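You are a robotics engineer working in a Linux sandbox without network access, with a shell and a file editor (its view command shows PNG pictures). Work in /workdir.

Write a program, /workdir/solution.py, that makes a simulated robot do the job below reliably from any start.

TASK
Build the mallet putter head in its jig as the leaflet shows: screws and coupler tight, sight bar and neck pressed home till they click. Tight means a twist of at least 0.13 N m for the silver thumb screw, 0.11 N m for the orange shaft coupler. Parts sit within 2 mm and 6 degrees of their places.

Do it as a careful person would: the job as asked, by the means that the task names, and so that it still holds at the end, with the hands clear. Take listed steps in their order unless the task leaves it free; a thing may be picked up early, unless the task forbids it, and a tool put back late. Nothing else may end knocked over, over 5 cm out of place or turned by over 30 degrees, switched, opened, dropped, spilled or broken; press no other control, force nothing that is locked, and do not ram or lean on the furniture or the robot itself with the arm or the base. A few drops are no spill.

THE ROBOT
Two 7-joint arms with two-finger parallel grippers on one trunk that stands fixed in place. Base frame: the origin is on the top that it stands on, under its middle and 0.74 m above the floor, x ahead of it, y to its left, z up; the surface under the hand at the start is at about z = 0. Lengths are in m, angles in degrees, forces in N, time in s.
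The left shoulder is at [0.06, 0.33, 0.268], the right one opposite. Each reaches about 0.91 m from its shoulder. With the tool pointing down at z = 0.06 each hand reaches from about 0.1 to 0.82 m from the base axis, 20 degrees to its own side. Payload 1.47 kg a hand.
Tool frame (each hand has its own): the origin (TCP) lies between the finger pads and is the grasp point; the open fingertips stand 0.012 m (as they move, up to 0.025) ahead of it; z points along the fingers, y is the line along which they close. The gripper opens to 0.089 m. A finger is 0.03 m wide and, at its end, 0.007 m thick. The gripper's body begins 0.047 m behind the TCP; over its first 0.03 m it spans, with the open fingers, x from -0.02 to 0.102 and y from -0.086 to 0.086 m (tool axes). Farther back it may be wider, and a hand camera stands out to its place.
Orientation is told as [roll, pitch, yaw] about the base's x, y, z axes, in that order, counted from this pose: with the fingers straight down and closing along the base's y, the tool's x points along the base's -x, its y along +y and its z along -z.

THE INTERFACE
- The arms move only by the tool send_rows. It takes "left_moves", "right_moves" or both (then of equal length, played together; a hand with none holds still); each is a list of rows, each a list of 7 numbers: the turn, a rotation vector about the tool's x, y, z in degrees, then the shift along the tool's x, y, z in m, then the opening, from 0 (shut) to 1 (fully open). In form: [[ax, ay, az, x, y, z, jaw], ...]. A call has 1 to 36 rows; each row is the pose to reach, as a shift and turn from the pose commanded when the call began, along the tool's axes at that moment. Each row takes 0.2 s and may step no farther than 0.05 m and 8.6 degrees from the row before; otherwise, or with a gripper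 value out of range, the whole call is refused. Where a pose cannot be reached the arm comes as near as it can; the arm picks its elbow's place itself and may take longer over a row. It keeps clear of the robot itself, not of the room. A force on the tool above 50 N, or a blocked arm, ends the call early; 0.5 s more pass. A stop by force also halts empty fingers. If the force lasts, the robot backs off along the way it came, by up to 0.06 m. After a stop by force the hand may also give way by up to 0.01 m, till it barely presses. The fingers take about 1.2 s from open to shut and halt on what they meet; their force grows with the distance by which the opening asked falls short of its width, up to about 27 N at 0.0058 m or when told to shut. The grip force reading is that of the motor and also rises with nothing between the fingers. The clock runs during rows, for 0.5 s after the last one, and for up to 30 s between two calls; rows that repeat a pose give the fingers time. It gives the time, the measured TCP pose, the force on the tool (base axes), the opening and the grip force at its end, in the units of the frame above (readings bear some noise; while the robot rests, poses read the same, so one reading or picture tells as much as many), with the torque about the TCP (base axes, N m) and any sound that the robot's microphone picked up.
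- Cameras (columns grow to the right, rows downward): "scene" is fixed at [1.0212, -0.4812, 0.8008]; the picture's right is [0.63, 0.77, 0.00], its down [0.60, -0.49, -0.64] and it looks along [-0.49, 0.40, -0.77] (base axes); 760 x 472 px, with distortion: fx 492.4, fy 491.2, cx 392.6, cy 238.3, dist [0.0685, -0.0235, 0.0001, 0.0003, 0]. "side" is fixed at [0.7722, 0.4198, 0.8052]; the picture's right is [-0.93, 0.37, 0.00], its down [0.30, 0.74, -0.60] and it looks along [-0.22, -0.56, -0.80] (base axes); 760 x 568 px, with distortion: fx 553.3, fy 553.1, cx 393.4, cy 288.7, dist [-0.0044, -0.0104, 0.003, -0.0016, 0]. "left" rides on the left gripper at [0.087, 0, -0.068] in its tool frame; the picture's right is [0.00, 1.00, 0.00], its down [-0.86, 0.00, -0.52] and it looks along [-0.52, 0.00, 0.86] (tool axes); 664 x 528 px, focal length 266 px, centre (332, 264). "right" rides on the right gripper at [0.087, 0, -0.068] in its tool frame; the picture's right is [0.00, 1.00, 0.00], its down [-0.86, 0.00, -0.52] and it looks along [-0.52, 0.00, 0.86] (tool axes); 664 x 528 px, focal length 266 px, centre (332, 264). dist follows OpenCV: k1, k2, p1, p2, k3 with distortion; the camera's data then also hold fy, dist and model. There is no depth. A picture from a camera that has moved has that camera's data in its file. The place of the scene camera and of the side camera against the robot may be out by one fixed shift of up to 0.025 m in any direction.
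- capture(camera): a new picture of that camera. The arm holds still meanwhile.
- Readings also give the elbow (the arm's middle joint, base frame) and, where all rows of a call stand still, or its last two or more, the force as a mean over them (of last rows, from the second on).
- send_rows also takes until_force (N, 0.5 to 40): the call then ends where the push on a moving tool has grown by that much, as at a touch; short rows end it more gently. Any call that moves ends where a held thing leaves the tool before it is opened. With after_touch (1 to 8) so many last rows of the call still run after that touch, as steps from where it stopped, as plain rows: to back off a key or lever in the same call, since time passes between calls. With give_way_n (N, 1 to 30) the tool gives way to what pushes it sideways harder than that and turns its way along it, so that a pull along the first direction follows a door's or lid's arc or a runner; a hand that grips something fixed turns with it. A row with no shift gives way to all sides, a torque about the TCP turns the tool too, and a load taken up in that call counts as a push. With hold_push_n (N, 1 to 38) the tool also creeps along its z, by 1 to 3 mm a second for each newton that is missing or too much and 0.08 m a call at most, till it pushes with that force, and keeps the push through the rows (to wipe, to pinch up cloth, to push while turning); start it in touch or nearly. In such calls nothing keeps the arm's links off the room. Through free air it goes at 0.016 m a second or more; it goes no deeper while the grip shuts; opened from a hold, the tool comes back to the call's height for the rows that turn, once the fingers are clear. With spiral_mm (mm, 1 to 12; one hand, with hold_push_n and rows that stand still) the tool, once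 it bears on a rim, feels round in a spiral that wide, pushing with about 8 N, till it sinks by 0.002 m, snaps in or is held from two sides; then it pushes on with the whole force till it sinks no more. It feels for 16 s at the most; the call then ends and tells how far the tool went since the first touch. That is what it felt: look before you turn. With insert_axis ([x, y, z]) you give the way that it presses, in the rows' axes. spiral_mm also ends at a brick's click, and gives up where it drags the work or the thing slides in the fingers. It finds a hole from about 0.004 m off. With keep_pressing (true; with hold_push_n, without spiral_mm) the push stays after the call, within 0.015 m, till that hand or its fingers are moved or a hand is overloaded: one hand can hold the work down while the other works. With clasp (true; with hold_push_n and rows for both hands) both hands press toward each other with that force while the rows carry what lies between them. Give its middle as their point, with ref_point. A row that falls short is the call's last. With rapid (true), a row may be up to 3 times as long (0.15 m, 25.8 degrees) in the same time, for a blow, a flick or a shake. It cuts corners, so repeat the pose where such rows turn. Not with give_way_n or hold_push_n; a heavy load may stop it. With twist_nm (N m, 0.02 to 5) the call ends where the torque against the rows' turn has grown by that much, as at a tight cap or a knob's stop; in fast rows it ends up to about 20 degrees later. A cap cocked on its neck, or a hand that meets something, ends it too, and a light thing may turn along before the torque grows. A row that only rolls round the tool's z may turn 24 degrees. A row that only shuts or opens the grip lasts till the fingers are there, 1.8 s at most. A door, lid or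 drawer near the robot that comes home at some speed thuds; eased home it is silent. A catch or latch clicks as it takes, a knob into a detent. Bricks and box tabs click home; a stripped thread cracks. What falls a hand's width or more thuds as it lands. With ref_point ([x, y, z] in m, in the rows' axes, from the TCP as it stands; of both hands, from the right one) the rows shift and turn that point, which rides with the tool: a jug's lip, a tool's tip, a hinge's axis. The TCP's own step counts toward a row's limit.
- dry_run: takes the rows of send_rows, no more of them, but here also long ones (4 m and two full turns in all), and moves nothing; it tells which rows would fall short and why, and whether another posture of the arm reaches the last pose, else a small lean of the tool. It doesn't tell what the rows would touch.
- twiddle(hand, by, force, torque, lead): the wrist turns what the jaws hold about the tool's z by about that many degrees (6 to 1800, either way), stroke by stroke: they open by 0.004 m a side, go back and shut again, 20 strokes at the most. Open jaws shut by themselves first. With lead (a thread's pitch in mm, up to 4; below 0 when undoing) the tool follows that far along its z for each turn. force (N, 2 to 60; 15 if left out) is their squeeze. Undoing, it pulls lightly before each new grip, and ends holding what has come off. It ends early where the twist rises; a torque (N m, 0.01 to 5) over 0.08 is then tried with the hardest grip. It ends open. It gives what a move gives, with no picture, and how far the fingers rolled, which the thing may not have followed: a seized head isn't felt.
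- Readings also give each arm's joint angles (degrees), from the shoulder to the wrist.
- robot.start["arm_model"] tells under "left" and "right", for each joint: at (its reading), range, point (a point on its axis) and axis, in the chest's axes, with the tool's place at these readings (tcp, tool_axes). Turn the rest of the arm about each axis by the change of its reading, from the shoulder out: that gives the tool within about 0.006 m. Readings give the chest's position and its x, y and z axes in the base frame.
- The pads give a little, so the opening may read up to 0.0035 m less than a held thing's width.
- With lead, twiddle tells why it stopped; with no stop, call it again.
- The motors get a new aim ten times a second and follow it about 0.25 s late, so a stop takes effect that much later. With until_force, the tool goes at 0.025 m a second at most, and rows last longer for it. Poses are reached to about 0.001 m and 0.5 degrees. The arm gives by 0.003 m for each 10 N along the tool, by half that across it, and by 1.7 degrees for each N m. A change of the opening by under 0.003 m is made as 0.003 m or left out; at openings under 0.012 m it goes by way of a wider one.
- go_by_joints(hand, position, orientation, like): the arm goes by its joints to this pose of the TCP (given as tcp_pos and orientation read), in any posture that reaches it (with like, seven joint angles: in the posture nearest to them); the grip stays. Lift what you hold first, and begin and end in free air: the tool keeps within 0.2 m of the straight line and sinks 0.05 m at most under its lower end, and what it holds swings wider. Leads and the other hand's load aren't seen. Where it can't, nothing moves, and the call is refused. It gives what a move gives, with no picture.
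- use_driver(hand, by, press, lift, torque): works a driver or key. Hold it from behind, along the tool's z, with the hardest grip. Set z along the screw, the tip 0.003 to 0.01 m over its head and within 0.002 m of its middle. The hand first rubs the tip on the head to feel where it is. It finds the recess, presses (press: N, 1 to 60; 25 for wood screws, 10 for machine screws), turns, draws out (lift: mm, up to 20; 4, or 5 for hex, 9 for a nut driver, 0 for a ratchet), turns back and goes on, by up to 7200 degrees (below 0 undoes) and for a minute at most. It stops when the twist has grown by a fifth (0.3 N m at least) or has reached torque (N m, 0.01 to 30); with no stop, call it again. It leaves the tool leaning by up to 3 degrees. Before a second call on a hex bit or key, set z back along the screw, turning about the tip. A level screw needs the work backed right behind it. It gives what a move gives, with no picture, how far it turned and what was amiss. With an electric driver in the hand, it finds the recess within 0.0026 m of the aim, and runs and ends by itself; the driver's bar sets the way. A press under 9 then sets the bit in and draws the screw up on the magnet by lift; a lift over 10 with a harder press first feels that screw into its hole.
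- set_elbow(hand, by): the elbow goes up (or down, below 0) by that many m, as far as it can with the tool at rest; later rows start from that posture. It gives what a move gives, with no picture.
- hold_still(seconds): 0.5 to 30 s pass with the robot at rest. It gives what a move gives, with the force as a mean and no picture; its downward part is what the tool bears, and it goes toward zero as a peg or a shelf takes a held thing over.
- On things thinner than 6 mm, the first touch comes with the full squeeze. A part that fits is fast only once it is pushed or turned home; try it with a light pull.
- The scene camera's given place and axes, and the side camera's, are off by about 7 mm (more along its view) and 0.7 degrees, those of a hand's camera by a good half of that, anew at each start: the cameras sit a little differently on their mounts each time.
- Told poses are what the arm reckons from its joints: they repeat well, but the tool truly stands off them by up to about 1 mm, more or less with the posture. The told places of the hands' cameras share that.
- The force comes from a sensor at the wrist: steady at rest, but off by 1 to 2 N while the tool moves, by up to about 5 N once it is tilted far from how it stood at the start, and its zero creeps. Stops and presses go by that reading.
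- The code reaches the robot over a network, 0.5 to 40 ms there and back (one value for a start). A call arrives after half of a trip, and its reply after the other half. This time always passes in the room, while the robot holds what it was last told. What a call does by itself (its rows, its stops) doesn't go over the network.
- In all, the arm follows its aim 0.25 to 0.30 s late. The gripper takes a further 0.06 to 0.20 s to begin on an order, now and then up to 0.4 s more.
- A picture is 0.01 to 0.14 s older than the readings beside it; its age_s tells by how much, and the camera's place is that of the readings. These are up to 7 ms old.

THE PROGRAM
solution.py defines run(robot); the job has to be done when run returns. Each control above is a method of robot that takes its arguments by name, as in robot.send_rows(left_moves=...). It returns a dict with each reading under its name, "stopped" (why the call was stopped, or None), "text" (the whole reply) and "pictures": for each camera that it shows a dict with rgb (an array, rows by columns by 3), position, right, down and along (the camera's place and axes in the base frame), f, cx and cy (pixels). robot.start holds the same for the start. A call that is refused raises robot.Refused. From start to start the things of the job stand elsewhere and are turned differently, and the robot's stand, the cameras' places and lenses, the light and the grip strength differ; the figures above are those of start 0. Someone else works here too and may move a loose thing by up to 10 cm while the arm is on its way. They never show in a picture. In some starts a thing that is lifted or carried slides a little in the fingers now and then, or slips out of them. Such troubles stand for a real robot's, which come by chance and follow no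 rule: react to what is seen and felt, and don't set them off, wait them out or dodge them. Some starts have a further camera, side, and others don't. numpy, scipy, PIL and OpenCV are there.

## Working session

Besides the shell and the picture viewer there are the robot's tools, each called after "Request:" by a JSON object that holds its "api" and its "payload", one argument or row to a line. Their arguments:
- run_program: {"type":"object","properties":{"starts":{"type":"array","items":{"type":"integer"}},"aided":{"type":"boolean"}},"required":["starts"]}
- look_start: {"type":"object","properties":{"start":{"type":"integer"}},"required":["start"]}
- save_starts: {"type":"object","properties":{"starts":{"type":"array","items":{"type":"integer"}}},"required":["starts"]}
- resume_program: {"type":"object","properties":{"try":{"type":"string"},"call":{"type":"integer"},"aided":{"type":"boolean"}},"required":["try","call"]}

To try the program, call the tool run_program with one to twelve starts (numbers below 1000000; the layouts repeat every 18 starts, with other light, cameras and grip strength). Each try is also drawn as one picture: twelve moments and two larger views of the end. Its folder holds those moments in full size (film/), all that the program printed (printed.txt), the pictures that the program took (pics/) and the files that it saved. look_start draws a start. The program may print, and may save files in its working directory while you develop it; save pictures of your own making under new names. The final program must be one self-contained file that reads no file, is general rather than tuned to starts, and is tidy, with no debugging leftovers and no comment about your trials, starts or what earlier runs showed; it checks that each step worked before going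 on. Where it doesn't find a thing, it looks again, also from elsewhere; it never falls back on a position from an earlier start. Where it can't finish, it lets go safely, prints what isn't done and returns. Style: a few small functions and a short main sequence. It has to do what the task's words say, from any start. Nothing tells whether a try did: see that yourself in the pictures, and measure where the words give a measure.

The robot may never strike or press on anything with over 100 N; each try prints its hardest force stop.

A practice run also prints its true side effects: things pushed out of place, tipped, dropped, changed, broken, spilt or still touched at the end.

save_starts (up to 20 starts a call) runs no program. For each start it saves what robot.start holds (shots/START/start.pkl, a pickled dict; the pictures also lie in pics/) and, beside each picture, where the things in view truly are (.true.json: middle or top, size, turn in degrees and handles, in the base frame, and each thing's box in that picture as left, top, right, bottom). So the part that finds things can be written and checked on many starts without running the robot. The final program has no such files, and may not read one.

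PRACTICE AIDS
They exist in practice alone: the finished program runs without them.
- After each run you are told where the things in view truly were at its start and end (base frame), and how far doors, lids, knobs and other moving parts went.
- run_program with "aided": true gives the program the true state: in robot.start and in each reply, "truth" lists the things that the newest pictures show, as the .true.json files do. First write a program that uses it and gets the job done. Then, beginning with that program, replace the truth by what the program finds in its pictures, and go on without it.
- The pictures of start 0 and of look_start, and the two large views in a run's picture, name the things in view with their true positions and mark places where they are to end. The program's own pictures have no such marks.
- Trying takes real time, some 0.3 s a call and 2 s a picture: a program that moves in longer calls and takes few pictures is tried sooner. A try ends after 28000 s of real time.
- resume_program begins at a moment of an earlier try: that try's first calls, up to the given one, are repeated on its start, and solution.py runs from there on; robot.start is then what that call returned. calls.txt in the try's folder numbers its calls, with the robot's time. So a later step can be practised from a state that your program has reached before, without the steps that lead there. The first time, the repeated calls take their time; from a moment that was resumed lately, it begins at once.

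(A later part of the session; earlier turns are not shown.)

```bash
cd /workdir; cat src/a_head.py src/b_shape.py src/c_models.py src/c_things.py
```

```text
"""Builds the mallet putter head in its jig.

Every thing has a small solid model whose edges are fitted to the hand cameras' pictures. A part that lies on its
side or upside down is turned by passing it from hand to hand. Lengths are in mm, angles in degrees, and poses are
4 x 4 matrices in the base frame unless a name says otherwise.
"""
import collections
import contextlib
import copy
import functools
import itertools
import operator
import re

import cv2
import numpy as np
from scipy.spatial.transform import Rotation

inv, norm, first = np.linalg.inv, np.linalg.norm, operator.itemgetter(0)


class Failed(Exception):
    """A step that did not work."""


class Lost(Failed):
    """A part that is nowhere to be seen."""


# ---------------------------------------------------------------------------------------------------------- poses

def pose(at=(0, 0, 0), turn=(0, 0, 0)):
    """The pose with this origin and rotation vector."""
    T = np.eye(4)
    T[:3, :3] = cv2.Rodrigues(np.radians(np.array(turn, float)))[0]
    T[:3, 3] = at
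    return T


def shift(x=0.0, y=0.0, z=0.0):
    return pose((x, y, z))


def spin(x=0.0, y=0.0, z=0.0):
    return pose(turn=(x, y, z))


def turn_of(T):
    return Rotation.from_matrix(T[:3, :3]).as_rotvec(degrees=True)


def turn_between(A, B):
    return norm(turn_of(inv(A) @ B))


def moved(T, points):
    return points @ T[:3, :3].T + T[:3, 3]


def placed(T, at):
    """The same orientation with its origin somewhere else."""
    T = T.copy()
    T[:3, 3] = at
    return T


def unit(v):
    return v / (norm(v, axis=-1, keepdims=True) + 1e-12)


def angle(a, b):
    return np.degrees(np.arccos(np.clip(unit(np.asarray(a, float)) @ unit(np.asarray(b, float)), -1, 1)))


def levelled(T):
    """The pose turned by the least angle that brings one of its axes upright."""
    up = max((*T[:3, :3].T, *-T[:3, :3].T), key=lambda axis: axis[2])
    return placed(pose(turn=unit(np.cross(up, Z)) * angle(up, Z)) @ T, T[:3, 3])


AS_IS, DOWN, (X, Y, Z) = np.eye(4), spin(y=180), np.eye(3)


# --------------------------------------------------------------------------------------------------------- shapes

def disc(diameter, x=0.0, y=0.0):
    a = np.radians(np.arange(0, 360, 9))
    return np.c_[x + diameter / 2 * np.cos(a), y + diameter / 2 * np.sin(a)]


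def rect(x0, x1, y0, y1):
    return np.array([(x0, y0), (x1, y0), (x1, y1), (x0, y1)], float)


def box(length, width, x=0.0, y=0.0):
    return rect(x - length / 2, x + length / 2, y - width / 2, y + width / 2)


def rounded(outline, radius):
    """An anticlockwise outline with its outer corners rounded."""
    outline, points = np.array(outline, float), []
    for a, b, c in zip(np.roll(outline, 1, 0), outline, np.roll(outline, -1, 0)):
        start = np.arctan2(*(b - a)[::-1]) - np.pi / 2
        sweep = (np.arctan2(*(c - b)[::-1]) - np.pi / 2 - start) % (2 * np.pi)
        arc = start + np.linspace(0, sweep, 7)
        centre = b - radius / np.cos(sweep / 2) * np.array([np.cos(arc[3]), np.sin(arc[3])])
        points += list(centre + radius * np.c_[np.cos(arc), np.sin(arc)]) if sweep < np.pi else [b]
    return np.array(points)


def prism_edges(outline, z0, z1, step):
    """Samples of an upright prism's edges as rows of point, direction, two face normals and a 'smooth' flag."""
    rows, up = [], np.array([0, 0, 1.0])
    corners = np.c_[outline, np.zeros(len(outline))]
    sides = np.roll(corners, -1, 0) - corners
    normals = np.cross(unit(sides), up)
    ends = np.cumsum(norm(sides, axis=1))
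    for s in np.arange(step / 2, ends[-1], step):
        k = np.searchsorted(ends, s)
        point = corners[k] + sides[k] - unit(sides[k]) * (ends[k] - s)
        rows += [[*(point + up * z), *unit(sides[k]), *normals[k], *(up * way), 0] for z, way in ((z0, -1), (z1, 1))]
    count = int((z1 - z0) / step + 0.5)
    for corner, before, after in zip(corners, np.roll(normals, 1, 0), normals):
        for z in z0 + (np.arange(count) + 0.5) * (z1 - z0) / max(count, 1):
            rows.append([*(corner + up * z), *up, *before, *after, before @ after > 0.9])
    return np.array(rows)


def line(start, end, normal):
    """Edge samples of a line that is drawn on a flat face."""
    along = np.subtract(end, start)
    points = np.linspace(start, end, int(norm(along) / 1.5))
    return [[*point, *unit(along), *normal, *normal, 0, *normal] for point in points]


def ring(diameter, z):
    """Edge samples of a line that runs round a cylinder."""
    return [[x * diameter / 2, y * diameter / 2, z, -y, x, 0, x, y, 0, x, y, 0, 0, x, y, 0] for x, y in disc(2)]


class Shape:
    """Upright prisms (outline, z0, z1) less the cuts, with lines marked on them and bevelled edges."""
    CELL = 0.5

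    def __init__(self, solids, cuts=(), marks=(), step=1.5, matched=60, bevel=0.0):
        corners = np.array([(*p, z) for outline, *zs in solids for p in outline for z in zs])
        self.low, self.high = corners.min(0), corners.max(0)
        self.centre, self.radius = (self.low + self.high) / 2, norm(self.high - self.low) / 2
        self.corners, self.matched = corners, matched
        self.cells = np.zeros(np.ceil((self.high - self.low) / self.CELL).astype(int) + 4, bool)
        for fill, prisms in ((True, solids), (False, cuts)):
            for prism in prisms:
                self._paint(fill, *prism)
        rows = [self._real_edges(prism_edges(*prism, step)) for prism in (*solids, *cuts)]
        rows = np.vstack(rows + list(marks))
        self.points, self.along, self.face1, self.face2, self.smooth, self.out = np.split(rows, [3, 6, 9, 12, 13], 1)
        self.smooth = self.smooth[:, 0] > 0
        self.lifted = self.points + 0.5 * self.out
        self.points -= 0.7 * bevel * self.out * ((self.face1 * self.out).sum(1, keepdims=True) < 0.9)
        inner = self.cells.copy()
        for axis, way in itertools.product(range(3), (-1, 1)):
            inner &= np.roll(self.cells, way, axis)
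        skin = (np.argwhere(self.cells & ~inner) - 1.5) * self.CELL + self.low
        skin = skin[np.unique(np.floor(skin / 1.5) @ [1e6, 1e3, 1], return_index=True)[1]]
        self.skin = np.vstack([skin, self.points[~self.smooth]])

    def _paint(self, fill, outline, z0, z1):
        mask = np.zeros((self.cells.shape[0] * 4, self.cells.shape[1] * 4), np.uint8)
        cv2.fillPoly(mask, [np.int32(((outline - self.low[:2]) / self.CELL + 2) * 4)[:, ::-1].copy()], 1)
        k0, k1 = (max(round((z - self.low[2]) / self.CELL) + 2, 0) for z in (z0, z1))
        self.cells[mask[2::4, 2::4] > 0, k0:k1] = fill

    def _real_edges(self, rows):
        """Keeps the samples that lie on an edge of the whole solid, and adds the direction in which air lies."""
        point, _, a, b, smooth = np.split(rows, [3, 6, 9, 12], 1)
        ways = np.array([a + b, a - b, b - a, -a - b])
        free = ~self.holds(point + 0.8 * ways)
        out = (ways * free[..., None]).sum(0)
        real = np.where(smooth[:, 0] > 0, free[0] & ~free[3], free.sum(0) % 2 == 1)
        return np.c_[rows, np.where(smooth > 0, a, unit(out))][real]

    def holds(self, points):
        index = np.clip((points - self.low) / self.CELL + 2, 0, np.array(self.cells.shape) - 1).astype(int)
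        return self.cells[index[..., 0], index[..., 1], index[..., 2]]

    def hides(self, points, eye):
        """Which of these points the solid hides from the eye, all in the shape's own frame."""
        ways = unit(eye - points)
        nearest = ((self.centre - points) * ways).sum(1)
        test = np.flatnonzero(norm(points + ways * nearest[:, None] - self.centre, axis=1) < self.radius)
        enter = np.maximum(nearest[test] - self.radius, 0)
        steps = enter[:, None] + np.linspace(0.15, 1, 20) ** 2 * min(2 * self.radius, 80)
        hidden = np.zeros(len(points), bool)
        hidden[test] = self.holds(points[test, None] + ways[test, None] * steps[..., None]).any(1)
        return hidden

    def seen_from(self, eye):
        """The indices of the edge samples that show from a point of the shape's own frame."""
        ways = eye - self.points
        front1, front2 = (ways * self.face1).sum(1) > 0, (ways * self.face2).sum(1) > 0
        index = np.flatnonzero(np.where(self.smooth, front1 != front2, (unit(ways) * self.out).sum(1) > -0.7))
        return index[~self.hides(self.lifted[index], eye)]

    @functools.cache
    def few_seen(self, way):
        """A fixed number of the edge samples that show from this direction."""
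        index = self.seen_from(self.centre + 250 * unit(np.array(way)))
        return index[np.linspace(0, len(index) - 1, self.matched).astype(int)]

# The jig's frame lies on the table under its middle, with x toward the putter's face.
TOP = 31
HEAD = [(40, -54), (40, 54), (-9.7, 54), (-46, 31.1), (-46, -31.1), (-9.7, -54)]
BLUE_POCKETS, GOLD_POCKETS = ((-31, -17), (-31, 17)), ((12, -40), (12, 40))
SCREW_HOLES, PINS = ((-13, -35), (-13, 35)), ((-40.6, 0), (31, -43))
JIG = Shape([(rounded(rect(-69.9, 69.9, -84.9, 84.9), 8), 0, 10.4), (rounded(rect(-58, 58, -69, 69), 5), 10.4, 20),
             (rounded(HEAD, 5) * 0.997, 20, TOP), *((disc(3.6, *at), TOP, 35) for at in PINS)],
            [*((disc(17.5, *at), 14, TOP) for at in BLUE_POCKETS + GOLD_POCKETS),
             *((disc(5.6, *at), 14, TOP) for at in SCREW_HOLES), (rect(40, 60, -32, 32), 10.4, 20),
             (rect(22.55, 28.95, -29.9, 29.9), 14, TOP), (rect(31.3, 37.8, -29.9, 29.9), 14, TOP),
             (rect(37, 41, -25.1, 25.1), 14, TOP), (rect(26.3, 35.7, 37.3, 48.7), 14, TOP)], step=2,
            matched=150)

WEIGHT_BOARD = Shape([(box(169.4, 269.4), 0, 9), (box(89.5, 89.5, -20, -40), 9, 13.5),
                      *((box(55, 7.5, -32.7, y), 9, 16) for y in (42, 92)),
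                      *((box(20.5, 73.5, 56.4, y), 9, 13) for y in (-45, 45))],
                     [*((box(9.6, 60, 56.4, y), 9, 13) for y in (-45, 45)),
                      *((disc(17.5, x, y), 9, 13.5) for x in (-45, 5) for y in (-65, -15))], step=2, matched=120)
NECK_BOARD = Shape([(box(149.3, 199.3), 0, 9), *((box(24, 24, x, -70), 9, 20) for x in (-30, 40)),
                    (box(28, 28, -40), 9, 24), (box(40, 6.5, 40), 9, 14),
                    *((disc(7, x, 65), 9, 21) for x in (-34.5, 41))],
                   [(box(9.4, 11.4, -40), 10, 24), *((disc(5.6, x, -70), 10, 20) for x in (-30, 40))],
                   step=2, matched=120)

# A part's frame lies in its underside, with the jig's axes when the part is in its place.
INSERT = Shape([(box(5, 58), 0, 16), (rect(2.5, 5.5, -24.4, 24.4), 0, 16)], bevel=0.2)
DAMPER = Shape([(box(5, 58), 0, 16)], bevel=0.2)
WEIGHT = Shape([(disc(15.8), 0, 16)], step=1, bevel=0.9)
CROWN = Shape([(rounded(HEAD, 5) * 0.998, 0, 3.8), (rect(-28, 16, -5.8, 5.8), 3.8, 12)],
              [(rect(22.4, 45, 33.4, 60), 0, 3.8), *((disc(6, *at), 0, 3.8) for at in SCREW_HOLES + PINS)], matched=80)
SCREW = Shape([(disc(4.5), 0, 9), (disc(9.6), 9, 18.4), (disc(19.4), 18.4, 26.5)], step=1, matched=80, bevel=0.3)
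BAR = Shape([(rounded(box(50, 18), 1.5), 0, 12)], [(box(45, 12.6), 0, 9)], matched=80, bevel=0.3,
            marks=[*(line((-22, y, 12), (22, y, 12), Z) for y in (-0.9, 0.9)),
                   *(line((-24, y, 9), (24, y, 9), y / 9 * Y) for y in (-9, 9))])
NECK = Shape([(box(8, 10), 0, 13), (box(11.5, 13.4), 13, 38), (rect(-5.75, 18.4, -6.7, 6.7), 38, 46),
              (disc(14.6, 12), 46, 50.6), (disc(8.6, 12), 50.6, 69), (disc(7.9, 12), 69, 79)], step=1, matched=80)
FERRULE = Shape([(disc(14.6), 0, 18)], [(disc(9.8), 0, 18)], step=1, bevel=0.3,
                marks=[ring(14.6, z) for z in (3.6, 14.4)])
COUPLER = Shape([(disc(19), 0, 17.7), (disc(14.2), 17.7, 33.7)], [(disc(8.6), 22, 33.7)], step=1, matched=80, bevel=0.3)

# The open fingers as their own camera sees them, in the tool's frame turned about its x.
FINGERS = Shape([(rounded(rect(-half, half, back, tip), 2.5), *sorted((side * y0, side * y1))) for side in (-1, 1)
                 for half, back, tip, y0, y1 in ((14.6, -26.5, 10.1, 44.75, 46.7), (16, -6.9, 10.4, 46.7, 51.4))],
                step=0.7)
OPEN = 88.7
MOUNT = placed(spin(y=-31.15) @ spin(z=90), (87, 0, -68))


def fingertip(opening):
    """How far the fingertips stand ahead of the TCP."""
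    return np.sqrt(55 ** 2 - (opening / 2 - 9) ** 2) - 29.7


@functools.cache
def gripper_boxes(opening, shut=OPEN):
    """The gripper as boxes in the tool's frame: fingers on their way to shut, links, body, wrist and camera."""
    y, inner, tip = opening / 2, min(opening, shut) / 2, fingertip(min(opening, shut))
    finger = [[(-15.5, inner, tip - 18), (15.5, y + 7, tip)], [(-15.5, inner, tip - 40), (15.5, y + 9, tip - 18)],
              [(-17, y + 3, tip - 58), (17, y + 22, tip - 36)], [(-12, y, -80), (12, 0.45 * y + 66, tip - 54)]]
    mirrored = [[(x0, -y1, z0), (x1, -y0, z1)] for (x0, y0, z0), (x1, y1, z1) in finger]
    body = [[(-26, -52, -80), (26, 52, -47)], [(-58, -52, -160), (60, 52, -76)], [(-55, -55, -300), (55, 55, -150)],
            [(55, -22, -112), (112, 22, -56)]]
    return np.array(finger + mirrored + body, float)



# --------------------------------------------------------------------------------------------------------- things

# A look is the middle and the spread of log(red / green), log(green / blue) and log(brightness) against the table's,
# and the quality of fit that counts as a find for that material.
Look = collections.namedtuple('Look', 'colour spread enough')
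BLUE, GOLD = Look((-0.7, -0.6, -0.7), (0.4, 0.4, 1.5), 0.55), Look((0.22, 0.9, -0.5), (0.25, 0.4, 1.5), 0.55)
RED, ORANGE = Look((0.83, 0.12, -0.8), (0.35, 0.2, 1.5), 0.55), Look((0.75, 0.62, -0.6), (0.3, 0.3, 1.5), 0.47)
GREEN, BLACK = Look((-0.5, 0.27, -1), (0.3, 0.25, 1.5), 0.47), Look((0.03, 0.1, -1.3), (0.2, 0.4, 0.6), 0.47)
WHITE, SILVER = Look((0, 0, 0.3), (0.12, 0.13, 0.6), 0.57), Look((0, 0.02, -0.2), (0.12, 0.15, 0.8), 0.55)
SHINY, IVORY = Look((0.04, 0.07, -0.25), (0.14, 0.18, 0.8), 0.42), Look((0.01, 0.02, 0.1), (0.13, 0.15, 0.9), 0.56)
WOOD, GREY = Look((0.12, 0.21, 0), (0.1, 0.09, 1), 0.44), Look((0.05, 0.08, -0.8), (0.12, 0.17, 0.4), 0.38)
ROLLS = [spin(z=a) for a in range(0, 360, 15)]
ROLLS_AND_FLIPS = ROLLS + [roll @ spin(y=180) for roll in ROLLS]


def leaning(rests, axis, leans=(0, 15)):
    return [pose(turn=axis * lean) @ rest for lean in leans for rest in rests]


def tipped(by, step):
    return [pose(turn=by * spin(z=a)[:3, 0]) for a in range(0, 360, step)]


class Thing:
    """Something on the table. T is its pose, or None while that is not known; 'near' is where to look for it first."""
    holds = tumbles = ()

    def __init__(self, name, shape, look, rests=(AS_IS,)):
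        self.name, self.shape, self.look, self.rests, self.T, self.near = name, shape, look, rests, None, None

    @property
    def skin(self):
        return moved(self.T, self.shape.skin)

    @property
    def centre(self):
        return moved(self.T, self.shape.centre)

    def lose(self, near):
        self.T, self.near = None, near

    def nearness(self, places):
        """1 where a lost thing is expected, falling toward 0 far from there."""
        if self.T is not None or self.near is None:
            return 1
        return 1 / (1 + (np.maximum(norm(places[..., :2] - self.near[:2], axis=-1) - 120, 0) / 70) ** 3)


class Part(Thing):
    """A loose thing that goes to a seat on its base.

    A hold is (closing axis, width, point between the pads); only the first one lets a hand put the part in.
    The part meets the rim of its seat at the height 'rim' above it and slides down to the height 'catch'. From there
    it is pressed till it clicks, or turned to a torque if it has one. Then it is 'home'.
    Once it has been lost, it may lie in one of its 'tumbles' as well as in one of its usual 'rests'.
    """
    tumbles = leaning([spin(y=a) for a in range(0, 360, 30)], X, (0, 20, -20))

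    def __init__(self, name, shape, look, rests, symmetries, holds, base, seat, rim, catch=0.0, torque=0.0):
        super().__init__(name, shape, look, rests)
        self.symmetries = [pose(shape.centre) @ turn @ pose(-shape.centre) for turn in symmetries]
        self.holds, self.base, self.offset, self.rim, self.catch, self.torque = holds, base, seat, rim, catch, torque
        self.home = self.jammed = False

    @property
    def seat(self):
        return self.base.T @ pose(self.offset)

    @property
    def height(self):
        """How far the part stands above its place; infinite unless it has entered its seat."""
        if self.T is None:
            return np.inf
        x, y, z = moved(inv(self.seat), self.centre) - self.shape.centre
        askew = min(turn_between(self.seat, self.T @ symmetry) for symmetry in self.symmetries)
        return z if np.hypot(x, y) < 3 and askew < 13 and z < max(self.rim - 2, self.catch + 2) else np.inf


def make_things():
    """The jig, the two boards, and the parts in the leaflet's order."""
    jig = Thing('jig', JIG, SILVER)
    round_rests, half_turn = (AS_IS, spin(y=90)), (AS_IS, spin(z=180))
    insert = Part('face insert', INSERT, WHITE, leaning((*round_rests, spin(y=-90)), X, (0, 15, -15)), [AS_IS],
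                  [(X, 8, (1.5, 0, 13)), (Y, 58, (0, 0, 8))], jig, (34.55, 0, 15), 16)
    damper = Part('damper', DAMPER, RED, leaning(round_rests, X), half_turn,
                  [(X, 5, (0, 0, 13)), (Y, 58, (0, 0, 8))], jig, (25.75, 0, 15), 16)
    weights = [Part(name, WEIGHT, look, round_rests, ROLLS_AND_FLIPS, [(Y, 16, (0, 0, 13)), (Z, 16, (0, 0, 8))],
                    jig, (*at, 15), 16)
               for name, look, pockets in (('blue weight', BLUE, BLUE_POCKETS), ('gold weight', GOLD, GOLD_POCKETS))
               for at in pockets]
    crown = Part('crown', CROWN, GREEN, [AS_IS, *tipped(11, 45)], [AS_IS], [(Y, 12, (-4, 0, 10))], jig, (0, 0, TOP), 4)
    crown.tumbles = tipped(21, 30) + tipped(31, 24)
    screws = [Part('thumb screw', SCREW, SHINY, [spin(y=a) for a in (0, 67, 97, 180)], ROLLS,
                   [(Y, 19.4, (0, 0, 22.3)), (Y, 9.6, (0, 0, 12)), (Z, 26.5, (0, 0, 13.2))],
                   jig, (*at, 26), 9, 5.5, 0.13)
              for at in SCREW_HOLES]
    bar = Part('sight bar', BAR, IVORY, leaning((AS_IS, spin(x=90), spin(x=180)), Y), half_turn,
               [(Y, 18, (0, 0, 8)), (X, 50, (0, 0, 6))], crown, (-6, 0, 4), 8, 2)
    neck = Part('neck', NECK, GREY, (AS_IS, spin(x=90), spin(x=-90)), [AS_IS],
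                [(Y, 13.6, (-3, 0, 39)), (X, 11.5, (0, 0, 20)), (Y, 13.4, (0, 0, 20))], jig, (31, 43, 18.3), 13, 2)
    ferrule = Part('ferrule', FERRULE, BLACK, round_rests, ROLLS_AND_FLIPS,
                   [(Y, 14.6, (0, 0, 14)), (Z, 18, (0, 0, 9))], neck, (12, 0, 50.6), 28.4)
    coupler = Part('coupler', COUPLER, ORANGE, [spin(y=a) for a in (0, 73, 90, 105, 180)], ROLLS,
                   [(Y, 19, (0, 0, 15)), (Y, 19, (0, 0, 4)), (Y, 14.2, (0, 0, 26)), (Z, 33.7, (0, 0, 16.8))],
                   neck, (12, 0, 68.6), 10.4, 5.5, 0.11)
    return [jig, Thing('weight board', WEIGHT_BOARD, WOOD), Thing('neck board', NECK_BOARD, WOOD),
            insert, damper, *weights, crown, *screws, bar, neck, ferrule, coupler]
```

```bash
cd /workdir; cat src/d_vision.py src/e_hand.py
```

```text
# --------------------------------------------------------------------------------------------------------- seeing

FAINT = 160
TABLE = np.stack(np.meshgrid(np.arange(320, 740, 4), np.arange(-660, 660, 4), (7, 16, 24, 50), indexing='ij'), -1)


class Picture:
    """A hand camera's picture, with the tool's pose and the grippers that may stand in the way."""

    def __init__(self, data, tool, mount, grippers=(), white=170):
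        self.tool, self.mount, self.grippers, self.white = tool, mount, grippers, white
        self.f, self.centre = data['f'], np.array([data['cx'], data['cy']]) - 0.5
        rgb = cv2.GaussianBlur(data['rgb'].astype(np.float32), (0, 0), 0.7)
        self.rgb, self.size = rgb.astype(np.uint8), np.array(rgb.shape[1::-1])
        tone = rgb / (0.5 * cv2.GaussianBlur(rgb.mean(2), (0, 0), 3)[..., None] + 60)
        self.gx, self.gy = (cv2.Sobel(tone, cv2.CV_32F, *way, scale=1000).astype(np.int16) for way in ((1, 0), (0, 1)))
        self.noise = float(np.median(norm(self.gx[:300:2, ::2], axis=2)))

    @property
    def camera(self):
        return self.tool @ self.mount

    def pixels(self, points):
        """Where points of the camera's frame show."""
        return points[..., :2] / np.maximum(points[..., 2:], 1) * self.f + self.centre

    def covers(self, points):
        """Which points of the base frame lie in the picture with no gripper in front of them."""
        pixels = self.pixels(moved(inv(self.camera), points))
        seen = ((pixels > 3) & (pixels < self.size - 4)).all(1)
        for tool, boxes in self.grippers:
            seen &= ~boxes_hide(boxes, moved(inv(tool), points), moved(inv(tool), self.camera[:3, 3]))
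        return seen

    def colours(self, points):
        """The colours at points of the base frame, given in shape (rows, columns, 3)."""
        return sample(self.rgb, self.pixels(moved(inv(self.camera), points))).astype(np.float32)

    def relative_to(self, T):
        """The same picture with T in place of the base frame."""
        picture = copy.copy(self)
        picture.tool, picture.grippers = inv(T) @ self.tool, [(inv(T) @ tool, boxes) for tool, boxes in self.grippers]
        return picture

    def outline(self, shape, in_camera, others=()):
        """The shape's visible edge samples: their indices, pixels and normals in the picture."""
        index = shape.seen_from(inv(in_camera)[:3, 3])
        world = moved(self.camera @ in_camera, shape.lifted[index])
        keep = self.covers(world)
        for other, T in others:
            keep &= ~other.hides(moved(inv(T), world), moved(inv(T), self.camera[:3, 3]))
        index = index[keep]
        points = moved(in_camera, shape.points[index])
        pixels = self.pixels(points)
        along = self.pixels(points + shape.along[index] @ in_camera[:3, :3].T) - pixels
        keep = norm(along, axis=1) * points[:, 2] / self.f > 0.3
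        return index[keep], pixels[keep], unit(along[keep]) @ [[0, 1], [-1, 0]]

    def edge_maps(self):
        """For each of eight directions, how near a clear edge across it lies to each pixel (0 to 255)."""
        gx, gy = self.gx.astype(np.float32), self.gy.astype(np.float32)
        xx, yy, xy = (np.einsum('ijk,ijk->ij', a, b) for a, b in ((gx, gx), (gy, gy), (gx, gy)))
        strength = np.maximum(np.sqrt(xx + yy) - 2 * self.noise, 0)
        direction = np.round(np.arctan2(2 * xy, xx - yy) * 4 / np.pi).astype(int) % 8
        clear = 255 * strength / (strength + 2 * FAINT)
        maps = [cv2.dilate(clear * (direction == k), np.ones((3, 3))) for k in range(8)]
        maps = [np.maximum(maps[k], 0.7 * np.maximum(maps[k - 1], maps[k - 7])) for k in range(8)]
        return np.uint8([np.maximum(cv2.blur(m, (3, 3)) - 0.5 * cv2.blur(m, (21, 21)), 0) for m in maps])

    def table(self):
        """The pixels of the grid of points over the table, and which of them show."""
        seen = np.array([self.covers(row) for row in TABLE.reshape(len(TABLE), -1, 3)])
        points = moved(inv(self.camera), TABLE.reshape(*seen.shape, 3))
        return self.pixels(points).astype(np.float32), seen & (norm(points, axis=2) < 1.7 * self.camera[2, 3])

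    def table_colour(self):
        colours = sample(self.rgb, self.table[0])[self.table[1]].astype(float)
        warmth = (colours[:, 0] - colours[:, 2]) / (colours.sum(1) + 1)
        return np.median(colours[warmth < np.median(warmth)], 0)

    def likeness(self, look, rgb):
        """How well these pixels of the picture agree with the colour of a look (0 to 1)."""
        mix = np.float32([[1, 0, 1 / 3], [-1, 1, 1 / 3], [0, -1, 1 / 3]])
        off = (np.log(rgb / np.float32(self.white) + 0.08) @ mix - np.float32(look.colour)) / np.float32(look.spread)
        return np.exp(-np.einsum('ijk,ijk->ij', off, off))

    def explain(self, thing):
        """Takes the edges of a thing that has been found out of the search for the others."""
        _, pixels, normals = self.outline(thing.shape, inv(self.camera) @ thing.T)
        directions = np.round(np.arctan2(normals[:, 1], normals[:, 0]) * 8 / np.pi)
        for k, edges in enumerate(self.edge_maps):
            columns, rows = np.int32(np.round(pixels[(directions - k + 2) % 8 < 5])).T
            mask = np.zeros_like(edges)
            mask[rows, columns] = 1
            edges[cv2.dilate(mask, np.ones((5, 5))) > 0] //= 3

    def edge_strength(self, pixels, normals):
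        """How sharply the colour changes across the given normals, at pixels of shape (samples, offsets, 2)."""
        gx, gy = (sample(g, pixels) for g in (self.gx, self.gy))
        nx, ny = normals[:, None, None, 0], normals[:, None, None, 1]
        across, along = norm(gx * nx + gy * ny, axis=2), norm(gy * nx - gx * ny, axis=2)
        return np.maximum(across - along - self.noise, 0)

    def match(self, shape, poses, offsets):
        """A quick score of the shape's edges for each of the poses (rows), shifted by each offset (columns)."""
        T = inv(self.camera) @ poses
        R, at = T[:, :3, :3], T[:, None, :3, 3]
        index = np.array([shape.few_seen(tuple(way)) for way in np.round(4 * unit((-at @ R)[:, 0] - shape.centre))])
        points = shape.points[index] @ R.transpose(0, 2, 1) + at
        pixels = self.pixels(points)
        along = self.pixels(points + shape.along[index] @ R.transpose(0, 2, 1)) - pixels
        direction = np.round(np.arctan2(along[..., 1], along[..., 0]) * 8 / np.pi + 4).astype(int) % 8
        middle = points.mean((0, 1))
        shifts = self.pixels(middle + offsets @ self.camera[:3, :3]) - self.pixels(middle)
        width, height = self.size
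        shown = ((pixels > 0) & (pixels < self.size - 1)).all(2)
        cells = np.intp(np.round(pixels) @ [1, width] + direction * width * height)
        steps = np.intp(np.round(shifts) @ [1, width])
        sums = [self.edge_maps.take(row[keep, None] + steps, mode='clip').sum(0, dtype=np.int32)
                for row, keep in zip(cells, shown)]
        return np.array(sums) / (255 * shape.matched)

    def nearest_edges(self, pixels, normals, reach):
        """For each sample, how far along its normal the best edge lies and how clear it is (0 to 1)."""
        if not len(pixels):
            return np.zeros((2, 0))
        offsets = np.arange(-reach - 1, reach + 1.1, 0.5)
        strength = self.edge_strength(pixels[:, None] + normals[:, None] * offsets[:, None], normals)
        before, middle, after = strength[:, :-2], strength[:, 1:-1], strength[:, 2:]
        clear = middle / (middle + FAINT) * ((middle >= before) & (middle > after))
        best = np.arange(len(pixels)), np.argmax(clear * np.exp(-(offsets[1:-1] / reach) ** 2), 1)
        fine = (before[best] - after[best]) / (2 * (before + after - 2 * middle)[best] - 1e-9)
        return offsets[1:-1][best[1]] + 0.5 * np.clip(fine, -1, 1), clear[best]


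def sample(image, pixels):
    pixels = pixels.astype(np.float32)
    return cv2.remap(image, pixels[..., 0], pixels[..., 1], cv2.INTER_LINEAR)


def boxes_hide(boxes, points, eye):
    """Which points lie behind one of the boxes (rows of low and high corner), seen from the eye."""
    ways = (eye - points)[:, None] + 1e-9
    a, b = (boxes[:, 0] - points[:, None]) / ways, (boxes[:, 1] - points[:, None]) / ways
    enter, leave = np.minimum(a, b).max(2), np.maximum(a, b).min(2)
    return ((enter < leave) & (leave > 0.02) & (leave < 0.9)).any(1)


def adjust(sights, spread, reaches=(6, 4, 3, 2, 1.5, 1.5)):
    """Fits parameters, each zero give or take its spread, so that shapes' edges fall on the pictures' edges.

    sights(x) lists (picture, shape, the shape's pose in the camera's frame, the things that may hide it).
    Returns the parameters and the share of the edges that was found, for each sight.
    """
    spread = np.array(spread, float)
    x, nudge = np.zeros(len(spread)), np.eye(len(spread)) * 0.01
    for reach in reaches:
        nudged = [sights(x + d) for d in nudge]
        slopes, misses, weights = [], [], []
        for k, (picture, shape, T, others) in enumerate(sights(x)):
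            index, pixels, normals = picture.outline(shape, T, others)
            miss, clear = picture.nearest_edges(pixels, normals, reach)
            ends = np.array([picture.pixels(moved(s[k][2], shape.points[index])) for s in nudged])
            slopes.append(((ends - pixels) * normals).sum(2).T * 100)
            misses.append(miss)
            weights.append(clear)
        J, miss, clear = np.vstack(slopes), np.concatenate(misses), np.concatenate(weights)
        step = np.zeros(len(x))
        for scale in (1, 0.5, 0.3, 0.3):
            weight = clear / (1 + ((miss - J @ step) / (scale * reach)) ** 2) ** 2 / reach ** 2
            step = np.linalg.solve(J.T * weight @ J + np.diag(spread ** -2), J.T * weight @ miss - x / spread ** 2)
        x = x + step
    found = [clear * np.exp(-((miss - J @ step) / 0.9) ** 2) for J, miss, clear in zip(slopes, misses, weights)]
    return x, found


# --------------------------------------------------------------------------------------------------------- moving

# From the shoulder to the wrist. The left upper arm bulges toward the leaflet and must not come down as far.
REACH = {'left': 660, 'right': 715}


def upright(at, yaw):
    """The tool's pose with the fingers straight down."""
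    return pose(at, (0, 0, yaw)) @ DOWN


def lean_and_yaw(T):
    """Splits a tool's orientation into a yaw with the fingers down, followed by a lean (a rotation vector)."""
    lean = unit(np.cross((0, 0, -1), T[:3, 2])) * angle((0, 0, -1), T[:3, 2])
    flat = pose(turn=-lean) @ T @ DOWN
    return lean, np.degrees(np.arctan2(flat[1, 0], flat[0, 0]))


def wrap(degrees, middle=0.0):
    return (degrees - middle + 180) % 360 - 180 + middle


class Hand:
    """One arm with its gripper and camera."""

    def __init__(self, robot, name):
        self.robot, self.name, self.side = robot, name, 1 if name == 'left' else -1
        self.shoulder, self.reach = np.array([60, 330 * self.side, 268]), REACH[name]
        self.mount, self.white, self.opening, self.other = MOUNT, 170, OPEN, None
        self.yaw, self.part, self.grip, self.clicked = 180 + 90 * self.side, None, None, False
        self.read(robot.start)

    def read(self, reply):
        self.reply = reply
        self.T = np.eye(4)
        self.T[:3, :3] = Rotation.from_euler('xyz', reply[f'{self.name}_orientation'], degrees=True).as_matrix()
        self.T = self.aim = placed(self.T @ DOWN, np.multiply(reply[f'{self.name}_tcp_pos'], 1000))
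        self.width = reply[f'{self.name}_grip_width'] * 1000
        self.joints = reply[f'{self.name}_joint angles']
        self.clicked |= bool(re.search('heard:.*(snap|click)', reply.get('text', '')))
        return reply

    def arm(self, T):
        """The way from the shoulder to the wrist."""
        return moved(T, np.array([0, 0, -247])) - self.shoulder

    def heading(self, T):
        """The arm's direction; the wrist's range of yaw begins and ends there."""
        return np.degrees(np.arctan2(*self.arm(T)[1::-1]))

    def can_reach(self, T):
        return 280 < norm(self.arm(T)) < self.reach and abs(wrap(lean_and_yaw(T)[1] - self.heading(T) - 180)) < 160

    def is_at(self, T):
        return norm(self.T[:3, 3] - T[:3, 3]) < 4 and turn_between(T, self.T) < 4

    def is_twisted(self):
        """Whether the arm has drifted far from its natural posture."""
        return max(abs(self.joints[0] + self.side * self.heading(self.T)), abs(self.joints[2])) > 50

    def within_reach(self, T):
        """The pose, drawn toward the shoulder if it is too far out."""
        way = self.arm(T)
        excess = max(norm(way[:2]) - np.sqrt((self.reach - 3) ** 2 - way[2] ** 2), 0)
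        return shift(*-excess * unit(way[:2])) @ T

    def path(self, goals, step):
        """The poses, a row apart, on straight lines through the goals, with the wrist kept inside its range."""
        lean, yaw = lean_and_yaw(self.aim)
        last = np.r_[self.aim[:3, 3], lean, wrap(yaw, self.heading(self.T) + 180 + self.side * self.joints[6])]
        for goal in goals:
            lean, yaw = lean_and_yaw(goal)
            near = abs(wrap(yaw - last[6])) < 25
            end = np.r_[goal[:3, 3], lean, wrap(yaw, last[6] if near else self.heading(goal) + 180)]
            change = end - last
            count = int(max(norm(change[:3]), 5.6 * (norm(change[3:6]) + abs(change[6]))) / step) + 1
            for k in *range(1, count + 1), count:
                x = last + change * k / count
                yield pose(x[:3], x[3:6]) @ spin(z=x[6]) @ DOWN
            last = end

    def move(self, *goals, opening=None, step=45, **options):
        """Moves through the goals, if any, while the fingers go to the opening. Returns why it stopped early."""
        self.opening = self.opening if opening is None else min(opening, OPEN)
        poses = list(self.path(goals or [self.aim], step))
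        for start in range(0, len(poses), 36):
            batch = [inv(self.aim) @ T for T in poses[start:start + 36]]
            rows = np.array([[*turn_of(T), *T[:3, 3] / 1000, self.opening / OPEN] for T in batch]).tolist()
            aim = self.aim @ batch[-1]
            if self.read(self.robot.send_rows(**{f'{self.name}_moves': rows}, **options))['stopped']:
                break
            miss = inv(aim) @ self.T
            if norm(miss[:3, 3]) < 1:
                self.aim = aim @ pose(miss[:3, 3] / 3, turn_of(miss) / 3)
        if self.part and self.width < 1.5:
            part, self.part = self.part, None
            part.lose(self.T[:3, 3])
            raise Failed(f'the {part.name} slipped out of the fingers')
        return self.reply['stopped']

    def push(self, force, **options):
        """Presses straight down with this force."""
        down = (-self.T[2, :3]).tolist()
        self.move(*[self.aim] * 4, hold_push_n=force, **options, **({'insert_axis': down} if options else {}))

    def twiddle(self, by):
        """Runs down the thread that is between the fingers. Returns why it stopped early."""
        return self.read(self.robot.twiddle(hand=self.name, by=by, force=15, lead=0.8))['stopped']

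    def wrench(self, torque):
        """Gives what lies between the open fingers one slow stroke. Returns whether the twist rose to the torque."""
        start, opening = self.aim, self.opening
        self.move(opening=0)
        stopped = self.move(self.aim @ spin(z=45), step=8, twist_nm=torque)
        self.move(opening=opening)
        self.move(start)
        return 'torque' in (stopped or '')

    def swing(self, T):
        """Goes to a pose in free air by the joints, which brings the elbow back to its natural place."""
        heading = self.heading(T)
        like = [-self.side * heading, 0, 0, 110, 0, 70, self.side * wrap(lean_and_yaw(T)[1] - heading - 180)]
        orientation = Rotation.from_matrix((T @ DOWN)[:3, :3]).as_euler('xyz', degrees=True)
        self.read(self.robot.go_by_joints(hand=self.name, position=(T[:3, 3] / 1000).tolist(),
                                          orientation=orientation.tolist(), like=np.array(like).tolist()))

    def look(self):
        data = self.robot.capture(camera=self.name)['pictures'][self.name]
        grippers = [(self.T, gripper_boxes(round(self.width))[:-1]),
                    (self.other.T, gripper_boxes(round(self.other.width)))]
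        return Picture(data, self.T, self.mount, grippers, self.white)
```

```bash
cd /workdir; cat src/f_find.py src/g_grip.py
```

```text
# -------------------------------------------------------------------------------------------------------- finding

def grid(*axes):
    return np.stack(np.meshgrid(*axes, indexing='ij'), -1).reshape(-1, len(axes))


def span(half, step):
    return np.arange(-(half // step), half // step + 1) * step


def nudged(T, centre, x):
    """The pose shifted by x[:3] and turned by x[3:] about a point of its own, along the base's axes."""
    turn = pose(turn=x[3:6]) @ T
    return placed(turn, moved(T, centre) + x[:3] - turn[:3, :3] @ centre)


def refine(shape, T, pictures, others=(), spread=(3, 3, 3, 8, 8, 8), reaches=(6, 4, 3, 2, 1.5)):
    """The pose near T at which the shape fits the pictures best, and how well each of its edge samples is found."""
    views = [(p, inv(p.camera)) for p in pictures]
    x, found = adjust(lambda x: [(p, shape, C @ U, others) for U in [nudged(T, shape.centre, x)] for p, C in views],
                      spread, reaches)
    return nudged(T, shape.centre, x), np.concatenate(found)


def share(found):
    return found.sum() / (len(found) + 10)


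def inside(things, points):
    return np.any([points[..., 2] < -1] + [k.shape.holds(moved(inv(k.T), points)) for k in things], 0)


def guesses(shape, rest, at, offsets, pictures, known):
    """The two best (score, pose) of a shape that rests in this way with its lowest point at an offset from at."""
    rest = placed(rest, -rest[:3, :3] @ shape.centre)
    height = -moved(rest, shape.corners)[:, 2].min()
    rest[2, 3] += height
    poses = np.array([pose(at, (0, 0, yaw)) @ rest for yaw in np.arange(0, 360, max(170 / shape.radius, 2))])
    scores = np.mean([p.match(shape, poses, offsets) for p in pictures], 0)
    scores[:, inside(known, offsets + at + (0, 0, 0.7 * height))] = 0
    best = scores.max(1)
    peaks = np.flatnonzero((best >= np.roll(best, 1)) & (best >= np.roll(best, -1)))
    return [(best[k], pose(offsets[scores[k].argmax()]) @ poses[k]) for k in peaks[np.argsort(-best[peaks])][:2]]


def nearest_views(pictures, at, radius):
    around = np.array([*at[:2], 15.0]) + grid([-1, 1], [-1, 1], [0]) * radius / 2
    pictures = [p for p in pictures if p.covers(around).sum() > 2]
    return sorted(pictures, key=lambda p: norm(p.camera[:3, 3] - around.mean(0)))[:4]


def plausible(thing, T, pictures, known):
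    """About 1 if the thing at this pose has its colour in the pictures and is not sunk into anything, else less."""
    skin = moved(T, thing.shape.skin[::len(thing.shape.skin) // 200 + 1])
    inner = 0.7 * skin + 0.3 * moved(T, thing.shape.centre)
    colour = np.mean([p.likeness(thing.look, p.colours(inner[None])) for p in pictures])
    sunk = inside(known, skin[:, None] + 3 * np.array([X, Y, 1.5 * Z, -X, -Y, -Z])).all(1).mean()
    return 1.2 * colour ** 0.4 * np.exp(-12 * sunk) * (1 - inside(known, inner).mean())


def fit(thing, T, pictures, known, **options):
    """Refines a thing's pose T. Returns (score, pose); a score of 1 counts as a find."""
    T, found = refine(thing.shape, T, pictures, [(k.shape, k.T) for k in known], **options)
    edges = found.sum() / (0.7 * len(found) + 0.1 * len(pictures) * (~thing.shape.smooth).sum())
    return edges * plausible(thing, T, pictures, known) / thing.look.enough, T


def credit(thing, at):
    """A find counts less far from where it is expected, and where the leaflet's drawings may stand."""
    return (0.85 + 0.15 * thing.nearness(at)) * np.interp(at[0], (380, 410), (0.8, 1))


def locate(thing, places, pictures, known, tries):
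    """The best (score, pose) of a thing that lies near one of the places, on the table or on the known things."""
    shape, starts = thing.shape, []
    ground = np.vstack([np.zeros(3)] + [k.skin for k in known])
    around = span(8, 2) if shape.radius < 20 else span(12, 2) if shape.radius < 90 else span(36, 3)
    for at in places:
        views = nearest_views(pictures, at, shape.radius)
        top = ground[norm(ground[:, :2] - at[:2], axis=1) < 15, 2].max(initial=0) if thing.holds else 0
        offsets = grid(around, around, np.arange(0, min(top, 36) + 3, 4.5))
        for rest in thing.rests if len(views) > 1 else ():
            starts += [(score * plausible(thing, T, views, known), T, views)
                       for score, T in guesses(shape, rest, (*at[:2], 0), offsets, views, known)]
    fits = [fit(thing, T, views, known, reaches=(6, 6, 4, 4, 3, 2, 1.5))
            for _, T, views in sorted(starts, key=first, reverse=True)[:tries]]
    return max(((score * credit(thing, T[:3, 3]), T) for score, T in fits), key=first, default=(0, None))


def spots(thing, pictures, known):
    """The likeliest places of a thing: with its colour and unexplained edges in all pictures, and not far off."""
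    votes = views = 0
    for p in pictures:
        vote = p.likeness(thing.look, p.rgb)
        if norm(thing.look.colour[:2]) < 0.2:
            vote *= cv2.GaussianBlur(cv2.subtract(p.edge_maps.max(0), 20), (0, 0), 1.5) / 100
        pixels, seen = p.table
        votes, views = votes + seen * np.log(sample(cv2.GaussianBlur(vote, (0, 0), 3), pixels) + 0.05), views + seen
    votes = np.exp((votes - 3) / (views + 1)).reshape(TABLE.shape[:3]) - 0.05
    votes[inside(known, TABLE)] = 0
    votes = cv2.GaussianBlur(votes.max(2), (0, 0), thing.shape.radius / 14, borderType=cv2.BORDER_CONSTANT)
    places = TABLE[:, :, 0]
    votes *= thing.nearness(places)
    while votes.max() > 0.003:
        at = places.reshape(-1, 3)[votes.argmax(), :2]
        votes[norm(places[..., :2] - at, axis=2) < max(18, thing.shape.radius / 2.5 - 10)] = 0
        yield at


def find(thing, pictures, known):
    """The best (score, pose) of a thing anywhere in the pictures."""
    places, best = spots(thing, pictures, known), (0, None)
    for count in (3, 5, 8, 12, 12):
        if best[0] < 1.15:
            best = max(best, locate(thing, itertools.islice(places, count), pictures, known, 6), key=first)
    if best[0]:
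        best = max(best, locate(thing, [moved(best[1], thing.shape.centre)], pictures, known, 12), key=first)
    return best


def cut_corners(T, picture):
    """How much is missing from the two corners at the lower edge of a strip that lies flat with the pose T."""
    insets = (-1.5, -1.5), (2.5, 2.5), (0.45, 2.5), (2.5, 0.45), (0.45, 0.45)
    corners = moved(T, np.array([[(2.5 * np.sign(T[2, 0]), end * (29 - y), z) for y, z in insets] for end in (-1, 1)]))
    for points in corners:
        if picture.covers(points).all():
            outside, within, *edge = picture.colours(points[None])[0]
            a, b, corner = np.clip((edge - outside) @ (within - outside) / (norm(within - outside) ** 2 + 100), 0, 1)
            yield a * b - corner


def seam_depth(T, picture):
    """How dark the groove is that runs along the underside of the insert, if that has the pose T."""
    points = grid(2.5 + span(1.7, 0.2), span(20, 2), [0]).reshape(-1, 21, 3)
    shade = np.log(picture.colours(moved(T, points)).mean((1, 2)) + 1)
    return (np.minimum(np.maximum.accumulate(shade), np.maximum.accumulate(shade[::-1])[::-1]) - shade).max()


def right_way_up(part, T, pictures, known):
    """Chooses between the two poses with the same outline: a strip's lower edge is the bevelled one."""
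    upper, lower = sorted((T, T @ pose(part.shape.high * Z, (180, 0, 0))), key=lambda U: -U[2, 2])
    if part.shape is BAR:
        return max((fit(part, U, pictures, known) for U in (upper, lower)), key=first)[1]
    if upper[2, 2] < 0.7:
        return max(upper, lower, key=lambda U: np.mean([0, *(c for p in pictures for c in cut_corners(U, p))]))
    return lower if part.shape is INSERT and np.median([seam_depth(lower, p) for p in pictures]) > 0.033 else upper


def in_fingers(part, T, views):
    """The best (score, pose) of a held part that may have slid from the pose T, all in the tool's frame.

    Edges that run from pad to pad tell most about a slide, and a small slide is likelier than a large one.
    """
    shape, fits = part.shape, []
    for x, z, tilt in grid((0, 3, -3), (0, 3, 6), (0, 15, -15)):
        start = nudged(T, shape.centre, np.array([x, 0, z, 0, tilt, 0]))
        U, _ = refine(shape, start, views, spread=(1.5, 1, 2, 1.5, 4, 1.5))
        found, total = 0, 6
        for view in views:
            index, pixels, normals = view.outline(shape, inv(view.camera) @ U)
            miss, clear = view.nearest_edges(pixels, normals, 1.5)
            weights = abs(shape.along[index] @ U[1, :3]) + 0.2
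            found, total = found + clear * np.exp(-(miss / 0.9) ** 2) @ weights, total + weights.sum()
        slide = (moved(U, shape.centre) - moved(T, shape.centre)) * (1.5, 1, 1)
        fits.append((found / total * (1 - 0.2 * min(np.hypot(norm(slide) / 4, turn_between(T, U) / 12), 1)), U))
    return max(fits, key=first)


def calibrate_by_fingers(picture):
    """The camera's true place on its hand, from the open fingers in one of its pictures."""
    picture.grippers, grippers = (), picture.grippers
    best = []
    for depth in span(16, 4):
        T = picture.tool @ pose(depth * MOUNT[:3, 2]) @ spin(x=90)
        offsets = grid(span(14, 1), span(14, 1), [0]) @ picture.camera[:3, :3].T
        scores = picture.match(FINGERS, T[None], offsets)[0]
        best.append((scores.max(), pose(offsets[scores.argmax()]) @ T))
    fits = [refine(FINGERS, T, [picture], spread=(3, 3, 3, 0.3, 0.3, 0.3))
            for _, T in sorted(best, key=lambda b: -b[0])[:3]]
    T, found = max(fits, key=lambda fit: share(fit[1]))
    picture.grippers = grippers
    return share(found), spin(x=90) @ inv(T) @ picture.camera


def calibrate_by_jig(mount, T, pictures):
    """Improves the camera's place on its hand, and the jig's pose T on the table, with pictures from all round."""
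    T, bare = levelled(placed(T, (*T[:2, 3], 0))), [copy.copy(p) for p in pictures[::3]]
    for picture in bare:
        picture.grippers = ()

    def sights(x):
        in_camera, jig = inv(mount @ pose(x[:3], x[3:6])), T @ pose(x[6:9], x[9:])
        return ([(p, JIG, in_camera @ inv(p.tool) @ jig, ()) for p in pictures]
                + [(p, FINGERS, in_camera @ spin(x=90), ()) for p in bare])

    x, _ = adjust(sights, (1, 1, 1, 0.3, 0.3, 0.3, 3, 3, 0.1, 0.02, 0.02, 1))
    return mount @ pose(x[:3], x[3:6]), T @ pose(x[6:9], x[9:])


# ------------------------------------------------------------------------------------------------ choosing a grip

# A grip's tool is the tool's pose in the part's frame; with a final grip the part can be put into its place.
Grip = collections.namedtuple('Grip', 'cost tool width opening final')
CORNERS = grid([0, 1], [0, 1], [0, 1])
BOX_EDGES = np.array([p for p in grid(*[np.linspace(0, 1, 9)] * 3) if (p % 1 == 0).sum() > 1])


def gap(boxes, tool, points):
    """How near the points come to the boxes of a gripper, up to 4 mm."""
    local = moved(inv(tool), points)
    local = local[(local[:, 2] < -42) | ((abs(local[:, 0]) < 21) & (local[:, 2] < 29))][:, None]
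    off = np.maximum(np.maximum(boxes[:, 0] - local, local - boxes[:, 1]), 0)
    return np.sqrt(np.einsum('ijk,ijk->ij', off, off).min(initial=16))


def edge_points(boxes):
    return (boxes[:, :1] + BOX_EDGES * (boxes[:, 1:] - boxes[:, :1])).reshape(-1, 3)


def lowest(boxes, tool):
    return moved(tool, boxes[:, CORNERS, [0, 1, 2]])[..., 2].min()


def rear(tool):
    """How far out the open gripper keeps, counted like the foot of a leaflet that leans back behind the work."""
    return (moved(tool, edge_points(gripper_boxes(OPEN))) @ (1, 0, 0.5)).min()


def room(boxes, tool, points, floor=0.0):
    """How near a gripper comes to the points and to the table."""
    low = lowest(boxes, tool)
    return min(low - floor + 0.5, gap(boxes, tool, points[points[:, 2] > low - 4])) if low > floor else 0


def surroundings(things, at):
    """The points of the things that a gripper at this place might touch."""
    points = np.vstack([np.zeros((0, 3))] + [thing.skin for thing in things])
    return points[(points[:, 2] > 1) & (norm(points[:, :2] - at[:2], axis=1) < 40 + 2 * points[:, 2])]


def awkward(hand, tool):
    """A cost for an arm's pose; the camera is to keep away from the leaflet behind the work."""
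    return (abs(wrap(lean_and_yaw(tool)[1] - 180)) / 110) ** 4 if hand.can_reach(tool) else np.inf


def down_of(axis):
    """The direction in a part's frame from which the tilt of fingers that close along this axis is counted."""
    return -X if axis[2] else -Z


@functools.cache
def grips(part, hold, tilt):
    """The grips on one of a part's holds with the fingers tilted by so much from the part's own 'down'."""
    axis, width, point = part.holds[hold]
    z, found = pose(turn=axis * tilt)[:3, :3] @ down_of(axis), []
    for flip, aside, depth in grid((1, -1), (0, 5, -5, 9, -9, 11, -11, 12.5, -12.5, 14, -14), (4.5, 3, 1.5, 0, -1.5)):
        tool = np.eye(4)
        tool[:3, :3] = np.c_[np.cross(axis * flip, z), axis * flip, z]
        tool[:3, 3] = point + tool[:3, :3] @ (aside, 0, depth - fingertip(width))
        skin = moved(inv(tool), part.shape.skin)
        if gap(gripper_boxes(width), AS_IS, skin[abs(skin[:, 1]) > width / 2 + 0.3]) > 0.8:
            final = hold == 0 and depth > 0 and (tilt == aside == 0 if part.torque else abs(tilt) < 30)
            slant = (tilt / 8) ** 2 if final else 3 + (((tilt + 45) % 90 - 45) / 18) ** 2
            cost = (aside / 7) ** 2 + (4.5 - depth) ** 2 / 2 + slant
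            found += [Grip(cost + (8 - play) / 3, tool, width, max(width + play, 12.5), final) for play in (8, 5)]
    return sorted(found, key=first)


def options(part):
    """(cost, the part's pose up to its symmetry, grip) for all grips from about above, the best first."""
    found = []
    for symmetry, (hold, (axis, _, _)) in itertools.product(part.symmetries, enumerate(part.holds)):
        T = part.T @ symmetry
        steepest = np.degrees(np.arctan2(-T[2, :3] @ np.cross(axis, down_of(axis)), -T[2, :3] @ down_of(axis)))
        for tilt in range(-174, 181, 6):
            lean = np.degrees(np.arccos(np.cos(np.radians(tilt - steepest)) * norm(np.cross(T[2, :3], axis)) * 0.9999))
            if lean < 32 and (tilt == 0 if axis[2] else tilt % 12 == 0 or (tilt + 6) % 90 < 13):
                found += [(grip.cost + (lean / 15) ** 2, T, grip) for grip in grips(part, hold, tilt)]
    return sorted(found, key=first)


@functools.cache
def second_grip(part, tool, width):
    """The cost of passing a part on, and the other hand's (symmetry, final grip), if there is one."""
    best, tool, giver = (np.inf, None), np.reshape(tool, (4, 4)), gripper_boxes(width + 8, width)
    takers = [grip for grip in grips(part, 0, 0) if grip.final and grip.cost < 3.1 and grip.opening > grip.width + 7]
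    taker = gripper_boxes(takers[0].opening, takers[0].width)
    giver_edges, taker_edges = edge_points(giver), edge_points(taker)
    for grip, symmetry in itertools.product(takers, [s for s in part.symmetries if abs(s[0, 0]) > 0.99]):
        between = inv(tool) @ symmetry @ grip.tool
        cost = grip.cost + 1 + between[2, 0] + 30 * max(between[2, 2], 0)
        if cost < best[0] and gap(giver, inv(between), taker_edges[:len(BOX_EDGES)]) > 0.9:
            space = min(gap(giver, inv(between), taker_edges), gap(taker, between, giver_edges))
            if space > 0.9:
                best = min(best, (cost + 2 * max(2 - space, 0), (symmetry, grip)), key=first)
    return best


def choose_grip(hand, part, things):
    """The best (cost, part's pose, grip, other hand's grip if it has to be turned over) for a part where it lies."""
    points, floor = surroundings(things, part.centre), min(part.skin[:, 2].min() - 0.25, 0)
    beside = points[points[:, 2] > part.skin[:, 2].min() + 3] - part.centre
    best, aside = (np.inf, None, None, None), 7 if norm(beside[:, :2], axis=1).min(initial=99) < 45 else 25
    for cost, T, grip in options(part):
        if cost > best[0]:
            break
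        space = room(gripper_boxes(grip.opening, grip.width), T @ grip.tool, points, floor)
        cost += 2 * max(3 - space, 0) ** 2 + awkward(hand, T @ grip.tool) if space > 0.9 else np.inf
        if cost < best[0]:
            passing, second = (0, None) if grip.final else second_grip(part, tuple(grip.tool.flat), grip.width)
            best = min(best, (cost + passing, T, grip, second), (cost + aside, T, grip, None), key=first)
    return best


def way_out(hand, part, things):
    """The level shift that best takes a part into the open, and within reach, without running it into anything."""
    points, skin = np.vstack([thing.skin[::17] for thing in things]), part.skin[::5] + 1.5 * Z

    def cost(way):
        end = part.centre + way
        blocked = inside(things, skin + np.linspace(0.1, 1, 10)[:, None, None] * way).mean()
        crowded = (norm((points - end)[:, :2], axis=1) < part.shape.radius + 20).sum() / 1000
        stretch = max(norm(hand.arm(upright(end, 0))) + 50 - hand.reach, 0) + max(430 - end[0], 0)
        return 100 * blocked + crowded + stretch / 40

    return min((45 * spin(z=a)[:3, 0] for a in range(0, 360, 15)), key=cost)
```

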